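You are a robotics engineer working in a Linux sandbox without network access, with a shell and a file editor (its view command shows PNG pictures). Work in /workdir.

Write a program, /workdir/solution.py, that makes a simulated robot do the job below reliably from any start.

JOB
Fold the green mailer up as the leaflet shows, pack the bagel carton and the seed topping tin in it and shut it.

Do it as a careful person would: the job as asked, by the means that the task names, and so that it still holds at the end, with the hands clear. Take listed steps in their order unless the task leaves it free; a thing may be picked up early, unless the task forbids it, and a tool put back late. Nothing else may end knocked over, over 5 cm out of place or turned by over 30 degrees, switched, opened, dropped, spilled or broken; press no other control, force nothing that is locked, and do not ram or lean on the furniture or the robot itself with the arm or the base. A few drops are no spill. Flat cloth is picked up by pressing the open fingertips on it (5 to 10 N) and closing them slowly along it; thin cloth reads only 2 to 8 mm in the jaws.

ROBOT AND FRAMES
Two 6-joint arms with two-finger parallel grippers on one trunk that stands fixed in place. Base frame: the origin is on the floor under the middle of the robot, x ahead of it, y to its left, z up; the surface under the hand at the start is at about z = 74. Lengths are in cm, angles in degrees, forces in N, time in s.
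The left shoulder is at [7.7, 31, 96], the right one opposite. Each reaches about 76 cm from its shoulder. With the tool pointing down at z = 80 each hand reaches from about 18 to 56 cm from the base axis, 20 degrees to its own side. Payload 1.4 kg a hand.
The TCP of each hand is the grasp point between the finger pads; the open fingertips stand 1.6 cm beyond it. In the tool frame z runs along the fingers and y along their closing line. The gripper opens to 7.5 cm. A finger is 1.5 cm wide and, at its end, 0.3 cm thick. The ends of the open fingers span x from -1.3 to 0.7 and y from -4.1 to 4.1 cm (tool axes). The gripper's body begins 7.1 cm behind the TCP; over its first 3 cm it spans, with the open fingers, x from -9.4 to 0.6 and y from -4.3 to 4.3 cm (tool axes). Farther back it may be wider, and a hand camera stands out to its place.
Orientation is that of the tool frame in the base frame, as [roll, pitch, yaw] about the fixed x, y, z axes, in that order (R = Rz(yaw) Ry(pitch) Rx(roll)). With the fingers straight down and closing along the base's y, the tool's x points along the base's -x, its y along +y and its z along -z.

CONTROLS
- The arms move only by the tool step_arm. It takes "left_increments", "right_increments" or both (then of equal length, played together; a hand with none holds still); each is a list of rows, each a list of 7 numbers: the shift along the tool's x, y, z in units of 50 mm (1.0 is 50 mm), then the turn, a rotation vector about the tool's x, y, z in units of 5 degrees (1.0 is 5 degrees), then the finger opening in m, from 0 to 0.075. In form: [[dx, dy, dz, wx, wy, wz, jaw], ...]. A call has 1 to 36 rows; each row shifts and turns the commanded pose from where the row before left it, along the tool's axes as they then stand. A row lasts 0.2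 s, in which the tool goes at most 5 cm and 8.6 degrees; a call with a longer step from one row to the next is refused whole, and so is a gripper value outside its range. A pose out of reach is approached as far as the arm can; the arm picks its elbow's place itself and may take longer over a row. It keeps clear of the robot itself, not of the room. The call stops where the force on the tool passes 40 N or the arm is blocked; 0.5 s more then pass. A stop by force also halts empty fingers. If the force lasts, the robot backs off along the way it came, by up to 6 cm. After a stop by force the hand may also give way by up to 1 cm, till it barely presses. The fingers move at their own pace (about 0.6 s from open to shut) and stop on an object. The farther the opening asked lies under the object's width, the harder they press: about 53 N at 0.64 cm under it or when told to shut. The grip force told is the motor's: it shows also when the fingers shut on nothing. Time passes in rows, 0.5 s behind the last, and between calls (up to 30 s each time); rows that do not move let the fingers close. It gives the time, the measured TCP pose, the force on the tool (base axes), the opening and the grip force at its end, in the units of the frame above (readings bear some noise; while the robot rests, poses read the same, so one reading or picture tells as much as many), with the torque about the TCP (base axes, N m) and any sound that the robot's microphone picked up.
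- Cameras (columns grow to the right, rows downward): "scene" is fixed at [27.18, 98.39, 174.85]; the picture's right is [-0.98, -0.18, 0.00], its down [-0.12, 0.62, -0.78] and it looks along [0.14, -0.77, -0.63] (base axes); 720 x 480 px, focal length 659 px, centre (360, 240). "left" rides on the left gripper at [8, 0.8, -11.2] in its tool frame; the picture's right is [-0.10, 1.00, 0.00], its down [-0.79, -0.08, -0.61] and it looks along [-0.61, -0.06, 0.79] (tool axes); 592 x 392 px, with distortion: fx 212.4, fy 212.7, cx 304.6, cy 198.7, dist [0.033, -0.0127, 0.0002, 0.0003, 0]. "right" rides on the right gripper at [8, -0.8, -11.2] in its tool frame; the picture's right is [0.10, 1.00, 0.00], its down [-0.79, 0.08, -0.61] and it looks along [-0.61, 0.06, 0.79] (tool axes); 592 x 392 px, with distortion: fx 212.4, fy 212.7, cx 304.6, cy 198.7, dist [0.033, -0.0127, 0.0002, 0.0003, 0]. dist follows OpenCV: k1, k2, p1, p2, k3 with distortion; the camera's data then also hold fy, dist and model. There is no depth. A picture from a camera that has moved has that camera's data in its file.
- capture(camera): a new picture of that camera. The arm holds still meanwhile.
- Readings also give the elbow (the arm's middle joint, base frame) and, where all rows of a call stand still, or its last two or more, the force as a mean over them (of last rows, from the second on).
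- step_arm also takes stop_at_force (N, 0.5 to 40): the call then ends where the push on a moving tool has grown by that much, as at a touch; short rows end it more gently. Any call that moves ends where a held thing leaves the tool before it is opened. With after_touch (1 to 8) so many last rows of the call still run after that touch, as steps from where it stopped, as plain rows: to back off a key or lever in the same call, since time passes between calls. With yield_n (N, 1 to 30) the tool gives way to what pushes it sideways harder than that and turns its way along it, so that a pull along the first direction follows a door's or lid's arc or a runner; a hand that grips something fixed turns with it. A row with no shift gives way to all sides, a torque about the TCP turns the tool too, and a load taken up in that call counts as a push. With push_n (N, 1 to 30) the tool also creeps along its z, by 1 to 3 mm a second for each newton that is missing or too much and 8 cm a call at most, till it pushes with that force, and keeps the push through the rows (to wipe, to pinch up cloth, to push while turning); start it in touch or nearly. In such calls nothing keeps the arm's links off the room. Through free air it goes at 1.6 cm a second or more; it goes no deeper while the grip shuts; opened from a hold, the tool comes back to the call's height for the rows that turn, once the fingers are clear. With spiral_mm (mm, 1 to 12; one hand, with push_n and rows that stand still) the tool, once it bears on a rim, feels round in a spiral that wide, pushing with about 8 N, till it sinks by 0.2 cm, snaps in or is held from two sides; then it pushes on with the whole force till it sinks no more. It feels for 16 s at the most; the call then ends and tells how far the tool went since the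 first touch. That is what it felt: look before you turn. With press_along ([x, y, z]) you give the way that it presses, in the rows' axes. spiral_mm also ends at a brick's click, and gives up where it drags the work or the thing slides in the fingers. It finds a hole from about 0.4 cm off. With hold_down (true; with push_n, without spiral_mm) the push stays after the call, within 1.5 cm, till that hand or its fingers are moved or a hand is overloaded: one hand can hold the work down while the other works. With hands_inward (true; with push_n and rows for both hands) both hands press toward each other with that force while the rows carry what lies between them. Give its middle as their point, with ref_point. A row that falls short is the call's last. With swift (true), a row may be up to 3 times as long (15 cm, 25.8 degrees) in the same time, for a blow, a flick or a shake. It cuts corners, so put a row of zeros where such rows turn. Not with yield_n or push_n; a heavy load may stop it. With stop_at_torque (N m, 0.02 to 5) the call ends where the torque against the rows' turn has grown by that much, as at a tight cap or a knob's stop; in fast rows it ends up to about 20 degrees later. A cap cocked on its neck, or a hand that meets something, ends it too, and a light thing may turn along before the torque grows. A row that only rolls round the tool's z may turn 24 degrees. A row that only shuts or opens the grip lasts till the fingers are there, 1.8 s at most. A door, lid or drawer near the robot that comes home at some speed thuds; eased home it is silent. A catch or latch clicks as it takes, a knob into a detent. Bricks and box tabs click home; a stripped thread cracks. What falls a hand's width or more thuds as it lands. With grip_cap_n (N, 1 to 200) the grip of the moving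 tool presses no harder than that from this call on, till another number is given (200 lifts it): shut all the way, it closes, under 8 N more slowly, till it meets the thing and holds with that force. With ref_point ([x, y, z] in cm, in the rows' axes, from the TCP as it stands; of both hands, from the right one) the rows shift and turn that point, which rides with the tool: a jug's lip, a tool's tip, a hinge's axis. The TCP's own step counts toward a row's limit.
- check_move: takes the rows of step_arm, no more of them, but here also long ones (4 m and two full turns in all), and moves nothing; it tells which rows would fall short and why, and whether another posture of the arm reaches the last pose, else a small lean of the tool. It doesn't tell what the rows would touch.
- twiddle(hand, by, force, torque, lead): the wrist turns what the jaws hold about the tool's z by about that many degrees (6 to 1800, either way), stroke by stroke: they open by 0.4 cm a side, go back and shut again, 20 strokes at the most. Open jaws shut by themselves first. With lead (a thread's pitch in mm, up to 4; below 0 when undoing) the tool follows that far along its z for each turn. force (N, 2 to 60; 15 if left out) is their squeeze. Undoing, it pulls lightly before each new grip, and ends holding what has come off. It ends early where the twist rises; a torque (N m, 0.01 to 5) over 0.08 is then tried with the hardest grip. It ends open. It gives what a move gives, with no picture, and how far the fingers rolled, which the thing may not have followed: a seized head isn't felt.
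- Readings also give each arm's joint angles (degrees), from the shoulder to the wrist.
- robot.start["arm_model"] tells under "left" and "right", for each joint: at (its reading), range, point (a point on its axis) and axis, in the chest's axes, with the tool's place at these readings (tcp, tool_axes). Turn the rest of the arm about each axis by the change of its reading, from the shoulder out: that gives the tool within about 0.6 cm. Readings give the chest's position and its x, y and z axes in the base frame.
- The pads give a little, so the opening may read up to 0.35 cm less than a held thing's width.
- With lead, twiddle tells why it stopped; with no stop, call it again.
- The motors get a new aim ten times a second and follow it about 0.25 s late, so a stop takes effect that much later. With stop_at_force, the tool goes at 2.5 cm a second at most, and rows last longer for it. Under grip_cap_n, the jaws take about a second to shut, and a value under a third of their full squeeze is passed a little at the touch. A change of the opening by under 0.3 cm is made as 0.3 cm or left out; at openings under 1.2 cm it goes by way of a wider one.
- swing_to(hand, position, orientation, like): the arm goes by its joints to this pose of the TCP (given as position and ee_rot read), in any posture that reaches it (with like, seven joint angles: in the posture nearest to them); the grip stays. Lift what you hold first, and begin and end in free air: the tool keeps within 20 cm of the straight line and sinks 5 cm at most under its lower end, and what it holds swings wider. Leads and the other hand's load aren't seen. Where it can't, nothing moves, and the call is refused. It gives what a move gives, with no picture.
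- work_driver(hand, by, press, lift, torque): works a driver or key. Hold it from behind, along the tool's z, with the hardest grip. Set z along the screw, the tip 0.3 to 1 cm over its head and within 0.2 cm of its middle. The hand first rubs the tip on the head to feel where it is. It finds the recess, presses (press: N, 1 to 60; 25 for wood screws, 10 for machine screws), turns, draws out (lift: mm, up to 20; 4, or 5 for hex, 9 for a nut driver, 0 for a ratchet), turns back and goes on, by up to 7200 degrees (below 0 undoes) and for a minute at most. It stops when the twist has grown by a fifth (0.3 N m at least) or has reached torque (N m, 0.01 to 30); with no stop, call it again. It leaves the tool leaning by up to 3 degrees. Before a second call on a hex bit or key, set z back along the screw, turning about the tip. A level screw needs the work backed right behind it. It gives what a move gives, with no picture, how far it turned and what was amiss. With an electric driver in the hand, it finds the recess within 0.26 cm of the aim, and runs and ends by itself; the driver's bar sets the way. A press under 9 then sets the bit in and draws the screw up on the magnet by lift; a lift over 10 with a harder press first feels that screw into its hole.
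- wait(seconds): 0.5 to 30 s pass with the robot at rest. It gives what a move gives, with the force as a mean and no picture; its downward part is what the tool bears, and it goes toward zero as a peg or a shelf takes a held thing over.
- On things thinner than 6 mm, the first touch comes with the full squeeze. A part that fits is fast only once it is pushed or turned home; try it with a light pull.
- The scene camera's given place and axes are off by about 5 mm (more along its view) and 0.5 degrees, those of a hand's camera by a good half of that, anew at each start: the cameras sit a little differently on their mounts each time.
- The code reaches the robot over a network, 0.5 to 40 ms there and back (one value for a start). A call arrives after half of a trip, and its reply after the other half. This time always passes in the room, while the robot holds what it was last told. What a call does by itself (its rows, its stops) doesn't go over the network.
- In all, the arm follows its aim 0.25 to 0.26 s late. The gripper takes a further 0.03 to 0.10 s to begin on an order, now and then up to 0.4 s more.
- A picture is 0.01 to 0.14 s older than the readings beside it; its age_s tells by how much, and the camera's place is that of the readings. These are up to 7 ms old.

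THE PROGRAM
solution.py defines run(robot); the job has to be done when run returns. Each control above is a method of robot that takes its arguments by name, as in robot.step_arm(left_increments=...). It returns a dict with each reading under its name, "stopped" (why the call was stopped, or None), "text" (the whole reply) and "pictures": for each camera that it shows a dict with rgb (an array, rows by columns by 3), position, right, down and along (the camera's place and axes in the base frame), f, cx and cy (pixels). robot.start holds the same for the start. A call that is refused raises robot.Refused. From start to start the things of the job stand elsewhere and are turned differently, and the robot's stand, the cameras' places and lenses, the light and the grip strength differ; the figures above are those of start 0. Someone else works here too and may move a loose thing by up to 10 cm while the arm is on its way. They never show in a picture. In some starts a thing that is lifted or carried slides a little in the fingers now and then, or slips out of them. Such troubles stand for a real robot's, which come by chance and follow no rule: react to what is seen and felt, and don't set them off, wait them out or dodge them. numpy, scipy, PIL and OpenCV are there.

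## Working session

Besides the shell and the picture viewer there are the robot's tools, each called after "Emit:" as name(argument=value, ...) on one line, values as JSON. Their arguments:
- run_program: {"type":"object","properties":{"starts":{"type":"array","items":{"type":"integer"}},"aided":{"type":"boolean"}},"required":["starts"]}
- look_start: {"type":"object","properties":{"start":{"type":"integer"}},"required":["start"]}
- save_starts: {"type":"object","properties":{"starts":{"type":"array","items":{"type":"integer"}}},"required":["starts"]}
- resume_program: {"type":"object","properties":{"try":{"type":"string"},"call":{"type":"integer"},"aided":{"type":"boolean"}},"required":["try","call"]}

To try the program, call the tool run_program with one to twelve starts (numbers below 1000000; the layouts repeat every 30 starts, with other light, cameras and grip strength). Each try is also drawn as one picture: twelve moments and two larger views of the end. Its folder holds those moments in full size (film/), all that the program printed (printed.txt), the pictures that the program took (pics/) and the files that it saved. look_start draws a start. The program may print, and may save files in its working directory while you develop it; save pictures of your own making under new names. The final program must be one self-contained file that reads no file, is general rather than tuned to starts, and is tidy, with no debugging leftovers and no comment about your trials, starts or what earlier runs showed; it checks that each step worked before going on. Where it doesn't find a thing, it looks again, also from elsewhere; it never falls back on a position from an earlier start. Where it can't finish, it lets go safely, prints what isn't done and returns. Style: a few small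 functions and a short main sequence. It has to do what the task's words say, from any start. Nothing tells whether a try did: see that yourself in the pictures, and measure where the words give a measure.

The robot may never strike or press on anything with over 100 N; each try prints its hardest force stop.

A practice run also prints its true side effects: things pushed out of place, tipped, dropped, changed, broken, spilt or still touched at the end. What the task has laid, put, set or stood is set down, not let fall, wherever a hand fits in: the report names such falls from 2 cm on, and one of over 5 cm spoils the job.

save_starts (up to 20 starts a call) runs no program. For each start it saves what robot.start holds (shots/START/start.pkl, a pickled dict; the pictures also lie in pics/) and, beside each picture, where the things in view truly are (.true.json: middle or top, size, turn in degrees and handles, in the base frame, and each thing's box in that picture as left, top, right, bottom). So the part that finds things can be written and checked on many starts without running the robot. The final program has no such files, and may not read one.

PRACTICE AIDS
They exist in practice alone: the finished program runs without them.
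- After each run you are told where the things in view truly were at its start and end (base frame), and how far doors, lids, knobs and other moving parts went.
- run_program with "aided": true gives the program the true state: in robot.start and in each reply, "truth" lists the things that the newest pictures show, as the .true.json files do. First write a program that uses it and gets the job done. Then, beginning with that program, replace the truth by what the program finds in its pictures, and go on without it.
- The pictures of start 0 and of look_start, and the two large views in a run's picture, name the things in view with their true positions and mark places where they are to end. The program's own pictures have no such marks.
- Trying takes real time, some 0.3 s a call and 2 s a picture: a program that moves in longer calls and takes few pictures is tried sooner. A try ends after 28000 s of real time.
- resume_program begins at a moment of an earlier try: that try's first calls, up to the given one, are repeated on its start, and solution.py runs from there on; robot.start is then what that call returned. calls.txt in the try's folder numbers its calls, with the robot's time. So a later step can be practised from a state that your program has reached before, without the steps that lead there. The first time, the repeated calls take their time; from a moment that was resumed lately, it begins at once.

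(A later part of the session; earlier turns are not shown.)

```bash
cd /workdir && cat src/c_flat.py src/dev.py
```

```text
# ---------------------------------------------------------------- the mailer's shape

CARD, WALL, LID = 0.3, 6.3, 10.97
FRONT, BACK, SIDE, EAR, WING = -5.65, 5.66, 9.32, 9.0, 8.22     # where the creases lie


def whole(half):
    return half + [(-u, v) for u, v in half[::-1]]


def cut_panels():
    """{name: (parent, point on the crease, way it points, outline)} of the flat blank."""
    ear = [(EAR, 5.9), (13.9, 5.9), (14.25, 6.4), (14.25, 10.25), (11.8, 11.55), (EAR, 11.72)]
    panels = {
        "floor": (None, Y, Y, whole([(SIDE, FRONT), (SIDE, BACK)])),
        "front": ("floor", FRONT * Y, -Y, whole([(0.2, -10.9), (0.75, -11.2), (1.05, -11.95), (EAR, -11.95), (EAR, FRONT)])),
        "back": ("floor", BACK * Y, Y, whole([(EAR, BACK), (EAR, 11.96)])),
        "lid": ("back", 11.96 * Y, Y, whole([(WING, 11.96), (WING, 22.93)])),
        "tuck": ("lid", 22.93 * Y, Y, whole([(7.8, 22.93), (7.8, 26.6), (7.65, 27.37), (7.21, 28.01), (6.57, 28.45), (5.8, 28.6)]))}
    for side, out in (("left ", -X), ("right ", X)):
        for name, parent, outline in [
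                ("front ear", "front", [(u, -v) for u, v in ear]), ("back ear", "back", ear),
                ("outer", "floor", [(SIDE, -5.75), (15.63, -5.75), (15.63, 5.75), (SIDE, 5.75)]),
                ("top", side + "outer", [(15.63, -5.4), (16.32, -5.37), (16.32, 5.37), (15.63, 5.4)]),
                ("inner", side + "top", [(16.32, -5.37), (22.45, -5.1), (22.45, 5.1), (16.32, 5.37)]),
                ("wing", "lid", [(WING, 12.15), (9.5, 12.55), (10.7, 13.2), (11.8, 14.2), (12.8, 15.5), (13.65, 17), (13.65, 20.25), (WING, 22.25)])]:
            panels[side + name] = parent, outline[0][0] * out, out, [(u * out[0], v) for u, v in outline]
    return panels


def along_edges(outline, step=0.6):
    """Points round an outline, and the outward normals there (zero at its corners)."""
    corners = np.c_[outline, np.full(len(outline), CARD / 2)]
    sense, points, normals = np.sign(cv2.contourArea(np.float32(outline), True)), [], []
    for a, b in zip(corners, np.roll(corners, -1, 0)):
        n = int(np.linalg.norm(b - a) / step)
        points += [a] + [a + (b - a) * (k + 0.5) / n for k in range(n)]
        normals += [0 * Z] + [sense * np.cross(unit(b - a), Z)] * n
    return np.array(points), np.array(normals)


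PANELS = cut_panels()
EDGES = {name: along_edges(panel[3]) for name, panel in PANELS.items()}
SLOT = {name: 2 + i for i, name in enumerate(PANELS)}   # a state is x, y, yaw and the creases' angles


def place_of(state):
    """Origin and axes of the mailer's frame."""
    return np.array([state[0], state[1], TABLE]), turn(Z, state[2])


def flat(x, y, yaw):
    return np.r_[x, y, yaw, np.zeros(len(PANELS) - 1)]


class Shape:
    """The edges of all panels in the room, and how each number of the state moves them."""

    def __init__(self, state):
        origin, axes = place_of(state)
        frames = {"floor": (origin, axes, [(2, origin, Z)])}
        for name, (parent, crease, out, _) in list(PANELS.items())[1:]:
            (p, r, joints), crease, axis = frames[parent], crease + CARD / 2 * Z, np.cross(out, Z)
            folded = r @ turn(axis, state[SLOT[name]])
            frames[name] = p + (r - folded) @ crease, folded, joints + [(SLOT[name], p + r @ crease, r @ axis)]
        self.frames = frames
        self.rims = [p + EDGES[name][0] @ r.T for name, (p, r, _) in frames.items()]
        self.points = np.vstack(self.rims)

    def details(self):
        """For each edge point: its outward normal, its face's normal and its shift by each number."""
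        normals, faces, slopes = [], [], []
        for points, (name, (_, r, joints)) in zip(self.rims, self.frames.items()):
            normals.append(EDGES[name][1] @ r.T)
            faces.append(np.tile(r[:, 2], (len(points), 1)))
            slopes.append(np.tile(np.eye(3, 2 + len(PANELS)) * [[1], [1], [0]], (len(points), 1, 1)))
            for slot, pivot, axis in joints:
                slopes[-1][..., slot] = np.cross(axis, points - pivot) * RAD
        return np.vstack(normals), np.vstack(faces), np.vstack(slopes)

    def draw(self, pixels, size):
        """The silhouette, given the pixels of all edge points."""
        mask, at = np.zeros(size, np.uint8), 0
        for rim in self.rims:
            cv2.fillPoly(mask, [(pixels[at:at + len(rim)].clip(-2000, 2000) * 8).astype(np.int32)], 1, shift=3)
            at += len(rim)
        return mask


# ---------------------------------------------------------------- seeing

class View:
    """A picture with its camera; the camera's pose follows the calibration."""

    def __init__(self, name, picture, arm):
        self.name, self.picture, self.arm = name, picture, arm
        self.given = np.array(picture["position"]), np.array([picture[k] for k in ("right", "down", "along")]).T
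        self.place, self.axes = self.given
        self.play = np.repeat([0.06, 0.13] if arm else [0.03, 0.02], 3)
        self.rgb = cv2.GaussianBlur(picture["rgb"].astype(np.float32), (0, 0), 0.7)
        self.red = self.rgb[..., 0].copy()
        self.green = (self.rgb @ np.float32([-0.6, 1, -0.4])) / (self.rgb.sum(-1) + 30)
        self.vote = np.float32(self.green > 0.055) - ((self.green < 0.03) & (self.red > 70))
        if arm:
            p, r = arm.reading
            self.q, self.given = arm.q.copy(), (r.T @ (self.place - p) - TIP, r.T @ self.axes)

    def correct(self, errors):
        """Places the camera by the shift and turn of its mount; gives how all the errors move it."""
        place, axes = self.given[0] + errors[-6:-3], rotation(errors[-3:]) @ self.given[1]
        if not self.arm:
            self.place, self.axes = place, axes
            return np.eye(6)
        arm = self.arm
        tip, r = arm.pose(self.q)
        self.place, self.axes = tip + r @ place, r @ axes
        joints = arm.jacobian(self.q + arm.offset, self.place - arm.shift)
        joints[:3] -= arm.jacobian(HOME, arm.chain(HOME)[0])[:3]
        return np.hstack([joints, np.kron(np.eye(2), r)])

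    def project(self, points):
        d, c = (points - self.place) @ self.axes, self.picture
        xy = d[..., :2] / np.maximum(d[..., 2:], 0.1)
        if "dist" in c:
            r2 = np.minimum((xy ** 2).sum(-1, keepdims=True), 3.2)
            xy = xy * (1 + c["dist"][0] * r2 + c["dist"][1] * r2 ** 2)
        return xy * [c["f"], c.get("fy", c["f"])] + [c["cx"] - 0.5, c["cy"] - 0.5]

    def scale(self, point):
        """Pixels to a centimetre."""
        return self.picture["f"] / np.linalg.norm(point - self.place)

    def plan(self, image, height, step):
        """An image as seen from above at a height over the table: x runs along the rows, from CORNER."""
        grid = np.stack([*np.meshgrid(*np.arange(0, 160, step) + CORNER[:, None]), np.full((int(160 / step),) * 2, TABLE + height)], -1)
        return cv2.remap(image, np.float32(self.project(grid)), None, cv2.INTER_LINEAR)

    def overlap(self, shape):
        """Green less light area, in square cm, that a shape would cover."""
        return (self.vote * shape.draw(self.project(shape.points), self.vote.shape)).sum() / self.scale(shape.points[0]) ** 2

    def find_edges(self, pixels, normals, reach):
        """How far along each normal green card gives way to something lighter, NaN where nowhere."""
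        s = np.arange(-reach - 4, reach + 4.01, 0.5)
        line = pixels[:, None] + s[:, None] * normals[:, None]
        green, red = sample(self.green, line), sample(self.red, line)
        rise = red[:, 10:-6] - red[:, 6:-10]
        fits = (green[:, :-16] > 0.055) & (green[:, 16:] < 0.04) & (red[:, 16:] > 1.5 * red[:, :-16])
        score = np.nan_to_num(np.where(fits, rise / (red[:, 16:] + 1), 0)) * (1 - 0.3 * np.abs(s[8:-8]) / reach)
        i, best = np.arange(len(pixels)), score.argmax(1)
        j = best.clip(1, score.shape[1] - 2)
        a, b, c = rise[i, j - 1], rise[i, j], rise[i, j + 1]
        found = s[8:-8][j] + 0.5 * np.clip(0.5 * (a - c) / np.minimum(a - 2 * b + c, -1e-6), -1, 1)
        return np.where((score[i, best] > 0.12) & (j == best), found, np.nan)

    def misses(self, shape, reach):
        """By how many pixels the silhouette misses, and how the state and the camera's shift and turn move it."""
        normals, faces, slopes = shape.details()
        pixels = self.project(shape.points)
        lens = np.stack([self.project(shape.points + 0.01 * e) - pixels for e in np.eye(3)], 1) / 0.01
        across = unit(np.einsum("ni,nij->nj", np.cross(faces, normals), lens)[:, ::-1] * [1, -1])
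        pull = np.einsum("nij,nj->ni", lens, across)
        outward = np.sign((pull * normals).sum(1, keepdims=True))
        across, pull = across * outward, pull * outward
        cover = shape.draw(pixels, self.red.shape)
        pixels = pixels + across * CARD / 2 * np.abs((pull * faces).sum(1, keepdims=True))
        free = (sample(cover, pixels + 2.5 * across) == 0) & (sample(cover, pixels + 5 * across) == 0)
        miss = np.full(len(pixels), np.nan)
        miss[free] = self.find_edges(pixels[free], across[free], reach)
        seen = np.isfinite(miss)
        pull = pull[seen]
        return miss[seen], np.einsum("ni,nij->nj", pull, slopes[seen]), -np.c_[pull, np.cross(shape.points[seen] - self.place, pull) * RAD]


CORNER = np.array([-25.0, -80.0])


def sample(image, pixels):
    return map_coordinates(image, [pixels[..., 1], pixels[..., 0]], output=float, order=1, cval=np.nan)


def spot(views, state, yaws):
    """Rough state of the mailer: its silhouette, at these yaws, matched to plans of the table."""
    plans, best = [view.plan(view.vote, 0, 1.0) for view in views], (-np.inf,)
    for yaw in yaws:
        shape, match = Shape(np.r_[state[:2], yaw, state[3:]]), 0
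        for view, plan in zip(views, plans):
            rays = shape.points - view.place
            shadow = view.place + rays * (TABLE - view.place[2]) / rays[:, 2:]
            mask = np.float32(shape.draw(shadow[:, :2] - state[:2] + 36, (73, 73)))
            match = match + cv2.matchTemplate(plan, 2 * mask - cv2.dilate(mask, np.ones((5, 5))), cv2.TM_CCORR)
        row, column = np.unravel_index(match.argmax(), match.shape)
        best = max(best, (match.max(), *(CORNER + [column + 36, row + 36]), yaw))
    return np.r_[best[1:], state[3:]]


def fit(views, guess, spread, plays, reaches):
    """Moves the state and the cameras, within their spreads, until the silhouette lies on the card's edges.
    Gives the state, how many edge points fit, and the weight of the fit."""
    n = len(guess)
    prior = 1 / np.concatenate([spread, *plays]) ** 2
    total = np.zeros(len(prior))
    for reach in reaches:
        shape, misses, slopes, widths = Shape(guess + total[:n]), [], [], []
        for i, view in enumerate(views):
            pixels = np.clip(reach * view.scale(shape.points.mean(0)), 3, 32)
            miss, by_state, by_camera = view.misses(shape, round(pixels))
            misses.append(miss)
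            slopes.append(np.c_[by_state, np.kron(np.eye(len(views))[i], by_camera)])
            widths.append(np.full(len(miss), pixels / 5))
        miss, slope, width = map(np.concatenate, (misses, slopes, widths))
        step = np.zeros(len(prior))
        for _ in range(5):
            weight = 1 / (width ** 2 + (miss - slope @ step) ** 2) / 3
            normal = slope.T @ (slope * weight[:, None])
            step = np.linalg.solve(normal + np.diag(prior), slope.T @ (weight * miss) - prior * total)
        total += step
        for view, change in zip(views, step[n:].reshape(-1, 6)):
            view.place, view.axes = view.place + change[:3], rotation(change[3:]) @ view.axes
    return guess + total[:n], int((np.abs(miss - slope @ step) < 1).sum()), normal


class Eyes:
    """Takes pictures and keeps the errors of the arms and cameras, measured on the flat blank."""

    SLOTS = {"left": slice(0, 12), "right": slice(12, 24), "scene": slice(24, 30)}
    SPREAD = np.array([0.5, 0.5, 0.5, 3, 2, 3, 0.3, 0.3, 0.3, 0.35, 0.35, 0.35] * 2 + [0.6] * 3 + [0.5] * 3)

    def __init__(self, hands):
        self.hands, self.errors, self.records = hands, np.zeros(30), []

    def take(self, name):
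        reply = self.hands.robot.capture(camera=name)
        view = View(name, reply["pictures"][name], getattr(self.hands, name, None))
        view.correct(self.errors[self.SLOTS[name]])
        keep(view, reply)  # dev
        return view

    def calibrate(self, views, state):
        """Fits the errors and the flat blank's pose to these views and to all earlier ones."""
        origin, axes = place_of(state)
        group = []
        for view in views:
            _, count, weight = fit([view], state, np.full(len(state), 1e-4), [np.repeat([1.5, 3.0], 3)], (4, 2.5, 1.5, 1, 0.5, 0.3, 0.3))
            if count > 40:
                noise = np.linalg.inv(weight[-6:, -6:] + 1e-6 * np.eye(6)) + np.diag(view.play ** 2)
                group.append((view, axes.T @ (view.place - origin), axes.T @ view.axes, np.linalg.inv(noise)))
        self.records.append((state[:3].copy(), group))
        for _ in range(4):
            size = 30 + 3 * len(self.records)
            normal = np.diag(np.r_[1 / self.SPREAD ** 2, np.full(size - 30, 1e-3)])
            right = np.r_[-self.errors / self.SPREAD ** 2, np.zeros(size - 30)]
            for i, (at, records) in enumerate(self.records):
                origin, axes = place_of(at)
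                for view, place, tilt, weight in records:
                    slope = np.zeros((6, size))
                    slope[:, self.SLOTS[view.name]] = view.correct(self.errors[self.SLOTS[view.name]])
                    slope[:, 30 + 3 * i:33 + 3 * i] = -np.c_[np.eye(6)[:, :2], np.r_[np.cross(Z, axes @ place) * RAD, Z]]
                    miss = np.r_[origin + axes @ place - view.place, rotvec(axes @ tilt @ view.axes.T)]
                    weight = weight / (1 + miss @ weight @ miss / 40)
                    normal += slope.T @ weight @ slope
                    right += slope.T @ weight @ miss
            step = np.linalg.solve(normal, right)
            self.errors += step[:30]
            for i, (at, _) in enumerate(self.records):
                at += step[30 + 3 * i:33 + 3 * i]
            for arm in self.hands.arms:
                arm.correct(self.errors[self.SLOTS[arm.side]][:6])
        note(f"calibrated on {len(group)}/{len(views)}", self.records[-1][0], self.errors)  # dev
        return flat(*self.records[-1][0])


import pickle, time, os, io, copy
np.set_printoptions(precision=2, suppress=True, linewidth=250)
LOG = open('log.txt', 'w')
DEV = dict(n=0, truth={}, origin=None, views=[], dyn=[], states={}, bench=None, slow=False, fresh=set(), last='')
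def note(*a): print(*a, file=LOG, flush=True)
def digest(reply):
    if 'truth' not in reply: return ''
    o = []
    for t in reply['truth']:
        DEV['truth'][t['name']] = t
        if t['name'] == 'green mailer':
            o.insert(0, 'M(%.1f %.1f %.0f%s)' % (*t['centre'][:2], t['yaw'], ' tilt%d' % t['tilt'] if t['tilt'] else ''))
        elif abs(t.get('now', 0)) > 1.4: o.append(''.join(w[0] for w in t['name'].split()[2:]) + '=%.0f' % t['now'])
    o = o[:1] + sorted(o[1:]); s = ' '.join(x for x in o if x not in DEV['fresh']); DEV['fresh'] = set(o)
    return s
def local(p):
    b = DEV['bench']
    if b is None or b.state is None or DEV.get('world'): return p
    o, r = place_of(b.state); return (p - o) @ r
def fmt(a, d=1): return '(' + ' '.join('%.*f' % (d, x) for x in a) + ')'
def snapshot():
    b = DEV['bench']
    if b is not None and hasattr(b.eyes, 'errors'):
        DEV['states'][DEV['n']] = copy.deepcopy(dict(arms=[a.__dict__ for a in b.hands.arms], errors=b.eyes.errors, items=[i.pose for i in DEV['items']],
                                                     bench={k: v for k, v in b.__dict__.items() if k not in ('hands', 'eyes')}))
def trace(hands, reply, arms):
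    DEV['n'] += 1
    s = ''
    for a in arms:
        p = a.pose()[0]; e = local(p) - local(a.pose(a.aim)[0])
        s += f" {a.side[0].upper()}{fmt(local(p))} e{fmt(e)} F{fmt(local(a.force) - local(0 * X), 0)} j{a.width:.1f}/{reply[a.side + '_grip_force']:.0f}"
    extra = [l for l in reply['text'].split('\n') if not l.startswith(('time_s', 'left_', 'right_', 'chest', 'left joints', 'right joints', 'stops so far', 'stopped')) or any(k in l.lower() for k in ('click', 'sound', 'hear', 'thud', 'snap'))]
    note(DEV['n'], s, digest(reply), reply['stopped'] or '', extra or '')
    snapshot()
def keep(view, reply):
    DEV['n'] += 1
    s = digest(reply)
    if s: note(DEV['n'], ' ', view.name, s)
    pic = dict(view.picture); pic['rgb'] = None
    DEV['views'].append(dict(n=DEV['n'], name=view.name, picture=pic, place=view.place, axes=view.axes, truth=dict(DEV['truth']),
                             png=cv2.imencode('.png', view.picture['rgb'])[1] if DEV.get('png') else None))
    snapshot()
TNAME = {'front': 'front wall', 'back': 'back wall', 'lid': 'lid', 'tuck': 'tuck flap'}
for s_ in ('left', 'right'):
    TNAME.update({f'{s_} front ear': f'{s_} front ear', f'{s_} back ear': f'{s_} back ear', f'{s_} outer': f'{s_} outer wall', f'{s_} top': f'{s_} wall top', f'{s_} inner': f'{s_} inner wall', f'{s_} wing': f'{s_} lid wing'})
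def true_state():
    T = DEV['truth']; m = T['green mailer']; s = flat(*m['centre'][:2], m['yaw'])
    for k, n in TNAME.items(): s[SLOT[k]] = T.get('green mailer ' + n, {}).get('now', 0)
    return s
def short(k): return ''.join(w[0] for w in k.split()) if ' ' in k else k
def compare(b, count='', at=()):
    snapshot()
    if 'green mailer' not in DEV['truth']:
        return note('  SEE', fmt(b.state[:3]), count, ' '.join('%s=%.0f' % (short(k), b.angle(k)) for k in TNAME if k in at or abs(b.angle(k)) > 3))
    t = true_state(); e = b.state - t; e[2] = wrap(e[2])
    note('  SEE', fmt(b.state[:3]), 'err', fmt(e[:3], 2), count, ' '.join('%s=%.0f/%.0f' % (short(k), b.angle(k), t[SLOT[k]]) for k in TNAME if k in at or abs(e[SLOT[k]]) > 4),
         '!!' if np.linalg.norm(e[:2]) > 0.35 or abs(e[2]) > 1.5 else '')
def compare_item(item):
    t = DEV['truth'].get(item.name); snapshot()
    note('  ITEM', item.name[:5], None if item.pose is None else fmt(item.pose), t and fmt([*t['centre'], t['yaw']]))
def restore(robot, run, n):
    data = pickle.load(open(f'/workdir/runs/{run}/dev.pkl', 'rb')); views = [v for v in data['views'] if v['n'] <= n]; data = data['states'][n]
    if views: DEV['truth'] = views[-1]['truth']
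    hands = Hands.__new__(Hands); hands.robot = robot; hands.heard = ''; arms = []
    for d in data['arms']:
        a = Arm.__new__(Arm); a.__dict__.update(d); arms.append(a)
    hands.left, hands.right = hands.arms = tuple(arms)
    eyes = Eyes(hands); eyes.errors = data['errors']; DEV['n'] = n; note(digest(robot.start))
    b = DEV['bench'] = Bench(hands, eyes); b.__dict__.update(data['bench'])
    for item, pose in zip(DEV['items'], data['items']): item.pose = pose
    snapshot()
    return b
def finish():
    pickle.dump(dict(views=DEV['views'], states=DEV['states'], looks=DEV.get('looks')), open('dev.pkl', 'wb'))
def slow(b, on=True):
    def go(arm, *points, **style):
        for p in points:
            Bench.go(b, arm, p, **style); style.update(*p[3:])
    if on: DEV['go'] = go
    else: DEV.pop('go', None)
```

```bash
cd /workdir && cat src/d_bench.py src/e_items.py
```

```text
# ---------------------------------------------------------------- moves in the mailer's frame

def polar(radius, degrees):
    return radius * np.cos(degrees * RAD), radius * np.sin(degrees * RAD)


def raised(v, degrees):
    """The turn of the front or back wall about its crease."""
    return np.array([0, v, CARD / 2]), turn(X, np.sign(v) * degrees)


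class Bench:
    """The mailer as last seen, and fingertip moves in its frame, with u toward the moving arm's own side."""

    def __init__(self, hands, eyes):
        self.hands, self.eyes, self.state, self.home = hands, eyes, None, None

    def angle(self, crease):
        return self.state[SLOT[crease]]

    def expect(self, angles):
        for crease, angle in angles.items():
            self.state[SLOT[crease]] = angle

    def stretch(self):
        """The pitch to add at the back of a mailer that lies far off."""
        return 1.8 * max(self.state[0] - 40, 0)

    def look(self, *arms, at=(), held=False):
        """Measures the mailer's place, unless it is held, and the creases in at, with the scene camera and these hands."""
        views = [self.eyes.take(name) for name in ["scene"] + [arm.side for arm in arms]]
        slots = [SLOT[crease] for crease in at]
        spread = np.r_[np.multiply([2, 2, 5], 0.01 if held else 1), np.full(len(PANELS) - 1, 3.0)]
        spread[slots] = 10
        DEV.setdefault('looks', []).append((DEV['n'], len(views), self.state.copy(), at))  # dev

        def score(state):
            return sum(view.overlap(Shape(state)) for view in views)

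        def scan(state):
            for slot in slots:
                tries = [np.where(np.arange(len(state)) == slot, angle, state) for angle in range(-30, 121, 6)]
                state = max(tries, key=lambda s: score(s) - 0.02 * abs(s - self.state)[slot])
            return state
        guesses = [self.state] + [scan(self.state), spot(views[:1], self.state, self.state[2] + np.arange(-32, 33, 4))] * (not held)
        fits = [scan(fit(views, guess, spread, [view.play / 100 for view in views], (2.5, 1.5, 0.8))[0]) for guess in guesses]
        best = max(fits, key=lambda state: score(state) + 30 * (state is fits[0]))
        found, count, _ = fit(views, best, spread, [view.play for view in views], (0.8, 0.4, 0.25))
        if count < 60:
            raise Trouble("the mailer is not to be seen")
        self.state[[0, 1, 2] + slots] = found[[0, 1, 2] + slots]
        self.expect({wall: min(self.angle(wall), 89) for wall in ("front", "back")})
        compare(self, count, at)  # dev

    def measure(self, *creases):
        """The least of these creases' angles, as both hands see them from where they are."""
        self.look(*self.hands.arms, at=creases)
        return min(map(self.angle, creases))

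    def way(self, arm, at, lean=0, pitch=0, roll=0, over=0, jaw=0, finger=0, force=0 * Z, fold=None):
        """A waypoint.  The fingers point to the middle by lean and to the back by pitch, and over turns
        them to the back after that; roll turns the camera from the front to the arm's side; finger 1
        or -1 puts that one fingertip there; fold (a point and a turn) carries all this along with a panel."""
        origin, axes = place_of(self.state)
        axes = axes * [arm.sign, 1, 1]
        r = turn(X, over) @ turn(Y, lean) @ turn(X, pitch) @ turn(Z, roll) @ frame(-Z, -Y)
        tip = np.array(at, float) - finger * jaw / 2 * r[:, 1]
        if fold:
            tip, r = fold[0] + fold[1] @ (tip - fold[0]), fold[1] @ r
        return origin + axes @ tip, axes @ r * [1, arm.sign, 1], jaw, axes @ force

    def rows(self, arm, points, speed=4.0, **style):
        """Joint rows through points, each (u, v, w) or (u, v, w, {changes of style from here on})."""
        ways = []
        for point in points:
            style.update(*point[3:])
            ways.append(self.way(arm, point[:3], **style))
        return self.hands.line(arm, ways, speed)

    def go(self, arm, *points, **style):
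        if len(points) > 1 and 'go' in DEV: return DEV['go'](arm, *points, **style)  # dev
        self.hands.play({arm: self.rows(arm, points, **style)})

    def push(self, arm, *points, speed=4.0, **style):
        """Goes from point to point against the card, with the more force the more it holds the fingers back."""
        more = 0 * Z
        for point in points:
            style.update(*point[3:])
            tip, r, jaw, force = self.way(arm, point[:3], **style)
            for _ in range(3):
                self.hands.go(arm, (tip, r, jaw, force + more), speed=speed)
                lag = tip - arm.pose()[0]
                more = more + 1.5 * lag
                more = more / max(1, np.linalg.norm(more) / 12)
                note('   more', fmt(local(more) - local(0 * X)))  # dev
                if np.linalg.norm(lag) < 0.6:
                    break

    def press(self, arm, u, v, force=20, jaw=7, **style):
        """Holds the card down with both fingertips."""
        self.go(arm, (u, v, 3), (u, v, 1), (u, v, 0.1), *[(u, v, CARD, dict(force=-k * force * Z)) for k in (0.3, 0.6, 1)],
                jaw=jaw, **style)

    def rise(self, arm, by=6):
        p, r = arm.pose()
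        self.hands.go(arm, (p, r), (p + Z, r), (p + by * Z, r))

    def aside(self, arm, by=5):
        """Lifts the hand clear and takes it out to its own side, from where it sees the mailer."""
        self.rise(arm, by)
        self.go(arm, (19, -1, 14), lean=22, pitch=15, roll=60, jaw=7, fold=(Z, turn(Z, -arm.sign * (self.state[2] + 90))))

    def let_go(self, arm, jaw=4):
        self.hands.go(arm, arm.pose())
        self.hands.grip(arm, jaw)


def until(done, tries, what):
    """Counts tries for as long as a step isn't done."""
    for i in range(tries + 1):
        if done():
            return
        if i == tries:
            raise Trouble(what)
        yield i

# ---------------------------------------------------------------- the carton and the tin

class Item:
    """A thing to pack: its size, the hand that fetches it, and its (x, y, yaw) as last seen."""

    def __init__(self, name, size, side):
        self.name, self.size, self.side, self.pose = name, size, side, None
        self.round, self.hold = size[0] == size[1], 0.4 * size[2]
        if self.round:
            self.corners = np.array([[*polar(2.35, angle), size[2]] for angle in range(0, 360, 20)])
        else:
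            self.corners = np.array([[i, j, k] for i in (-0.5, 0.5) for j in (-0.5, 0.5) for k in (0, 1)]) * size
        self.radius = size[0] / 2 if self.round else np.hypot(*size[:2]) / 2

    def coloured(self, view):
        """The pixels of the tin's red label, or of the yellow carton."""
        r, g, b = np.moveaxis(view.rgb / (view.rgb.sum(-1, keepdims=True) + 30), -1, 0)
        mask = r - 2 * g + b > 0.12 if self.round else (g - b > 0.075) & (r > g) & (2 * g - r - b > 0.02)
        return cv2.morphologyEx(np.uint8(mask), cv2.MORPH_CLOSE, np.ones((3, 3)))

    def cover(self, view, vote, pose, floor):
        """The sum of a vote within the item's silhouette, and the silhouette's area."""
        origin, axes = place_of(pose)
        hull = cv2.convexHull(np.float32(view.project(origin + floor * Z + self.corners @ axes.T).clip(-50, 800)))[:, 0]
        low = np.floor(hull.min(0)).astype(int).clip(0)
        patch = vote[low[1]:int(hull[:, 1].max()) + 2, low[0]:int(hull[:, 0].max()) + 2]
        if not patch.size:
            return 0, 1
        mask = cv2.fillConvexPoly(np.zeros(np.multiply(patch.shape, 4), np.uint8), np.int32((hull - low) * 4 + 2), 1)
        return (patch * cv2.resize(np.float32(mask), patch.shape[::-1], interpolation=cv2.INTER_AREA)).sum(), cv2.contourArea(hull) + 1

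    def find(self, view, floor=0.0):
        """The item's pose in a view: its silhouette fitted to each patch of its colour.  None if none fits."""
        coloured, best = self.coloured(view), (0.45, None)
        plan = view.plan(coloured, floor + self.corners[:, 2].mean(), 0.5)
        _, _, stats, middles = cv2.connectedComponentsWithStats(plan)
        for outline in cv2.findContours(coloured, cv2.RETR_EXTERNAL, cv2.CHAIN_APPROX_SIMPLE)[0]:
            cv2.drawContours(coloured, [outline], 0, 1, -1)
        vote = np.where(coloured, 1.0, -1.0 * (view.rgb.max(-1) > 70))
        for area, (x, y) in zip(stats[1:, 4] / 4 / self.size[0] / self.size[1], CORNER + middles[1:] / 2):
            if 0.25 < area < 2.8 and 12 < x < 80 and abs(y) < 68:
                def score(pose):
                    return self.cover(view, vote, pose, floor)[0]
                pose = max((np.array([x, y, yaw]) for yaw in range(0, 180, 15)), key=score)
                for step in np.repeat([1, 0.5, 0.25, 0.12, 0.06], 3):
                    pose = max([pose, *(pose + step * np.vstack([np.diag([1, 1, 10]), -np.diag([1, 1, 10])]))], key=score)
                inside, size = self.cover(view, vote, pose, floor)
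                if inside / size > best[0]:
                    best = inside / size, pose
        return best[1]

    def grasp(self, arm, pose, leans=(12, 20, 5, 28, 36, 44)):
        """Fingertip place and tool axes that take the item across its width, and their lean; None if out of reach."""
        tip = np.array([*pose[:2], TABLE + self.hold])
        inward = np.arctan2(*(arm.points[0] - tip)[1::-1]) / RAD
        yaws = [inward] if self.round else sorted((pose[2], pose[2] + 180), key=lambda yaw: abs(wrap(yaw - inward - 35 * arm.sign)))
        for lean in leans:
            for yaw in yaws:
                r = turn(Z, yaw) @ turn(Y, lean) @ frame(-Z, X)
                if all(arm.reaches(tip + up * Z, r) for up in (0, 8)):
                    return tip, r, lean


def search(bench, item):
    """Finds the item with the scene camera, or else with its hand's camera from several places."""
    hands, arm = bench.hands, getattr(bench.hands, item.side)
    item.pose = item.find(bench.eyes.take("scene"))
    for i in until(lambda: item.pose is not None, 4, f"the {item.name} is not to be seen"):
        tip = np.array([(42, 36, 52, 34)[i], -arm.sign * (38, 24, 26, 52)[i], TABLE + 22])
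        hands.play({arm: hands.swing(arm, tip, reach_out(arm, tip), 7.5)})
        item.pose = item.find(bench.eyes.take(arm.side))
    compare_item(item)  # dev


def pick(bench, item):
    """Takes hold of the item where the hand's camera shows it; gives the fingers' lean."""
    hands, arm = bench.hands, getattr(bench.hands, item.side)
    for _ in range(8):
        before, grasp = item.pose, item.grasp(arm, item.pose)
        if grasp is None:
            raise Trouble(f"the {item.name} is out of reach")
        hands.play({arm: hands.swing(arm, grasp[0] + 7 * Z, grasp[1], 7.5)}, grip_cap_n=200)
        item.pose = item.find(bench.eyes.take(arm.side))
        compare_item(item)  # dev
        if item.pose is None:
            stand_back(hands, arm)
            search(bench, item)
        elif np.linalg.norm((item.pose - before)[:2]) < 2 and item.grasp(arm, item.pose, grasp[2:]):
            tip, r, lean = item.grasp(arm, item.pose, grasp[2:])
            hands.go(arm, (tip + 3 * Z, r), (tip + 2.5 * Z, r), (tip, r), speed=2)
            hands.settle(arm)
            if arm.pose()[0][2] < tip[2] + 0.45 and abs(hands.grip(arm, 0, 10) - item.size[1]) < 0.5:
                return lean
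            hands.grip(arm, 7.5)
            bench.rise(arm, 7)
    raise Trouble(f"the {item.name} could not be gripped")


def park(bench, item, room):
    """Moves the item, just off the table, to the nearest place with room round it."""
    hands, arm = bench.hands, getattr(bench.hands, item.side)
    lean = pick(bench, item)
    places = np.argwhere(room.T > item.radius + 4) + CORNER
    for x, y in sorted(places, key=lambda place: np.linalg.norm(place - item.pose[:2]))[::3]:
        grasp = item.grasp(arm, (x, y, 0), [lean])
        if grasp:
            (start, r0), (tip, r, _) = arm.pose(), grasp
            hands.go(arm, (start + 1.2 * Z, r0), (tip + 1.2 * Z, r), (tip + 0.1 * Z, r), speed=1.5)
            item.pose = np.array([x, y, 0])
            break
    hands.grip(arm, 7.5)
    bench.rise(arm, 8)


def in_tray(bench, item, floor):
    """Whether the hand's camera shows the item in the tray, on something that high."""
    arm, style = getattr(bench.hands, item.side), dict(lean=15, roll=90, over=9, jaw=6.4, speed=3)
    bench.go(arm, (0, -2, 10), **style)
    pose = item.find(bench.eyes.take(arm.side), floor)
    note('in tray', pose, bench.state[:3])  # dev
    bench.aside(arm, 1)
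    return pose is not None and np.all(np.abs(turn(Z, -bench.state[2])[:2, :2] @ (pose - bench.state[:3])[:2]) < [7, 5])


def pack(bench, item, floor):
    """Sets the item down in the tray, with the hand tipped forward to keep the wrist off the lid."""
    hands, arm = bench.hands, getattr(bench.hands, item.side)
    other, v, w = hands.arms[arm is hands.left], 0.6, floor + item.hold + 0.3
    for _ in until(lambda: in_tray(bench, item, floor), 3, f"the {item.name} is not in the mailer"):
        bench.go(arm, (26, -4, 13), lean=15, roll=90, jaw=7)
        style = dict(lean=pick(bench, item), roll=90, fold=(np.array([0, v, w]), turn(X, 9)))
        tip, r = arm.pose()
        hands.go(arm, (tip + 2 * Z, r), (tip + 4 * Z, r), speed=2)
        hands.play({arm: hands.swing(arm, *bench.way(arm, (25, -2, 5), **style)[:2])})
        bench.look(other)
        bench.go(arm, (20, -2, 9.5), (10, -1, 10), (0, 0, 10), (0, v, 8.5), speed=2.5, **style)
        hands.settle(arm)
        bench.go(arm, (0, v, w + 1), (0, v, w), speed=1.2, **style)
        jaw = item.size[1] + 0.8
        hands.grip(arm, jaw)
        bench.go(arm, (0, v, w + 2), (0, v, 7), jaw=jaw, speed=2, **style)
```

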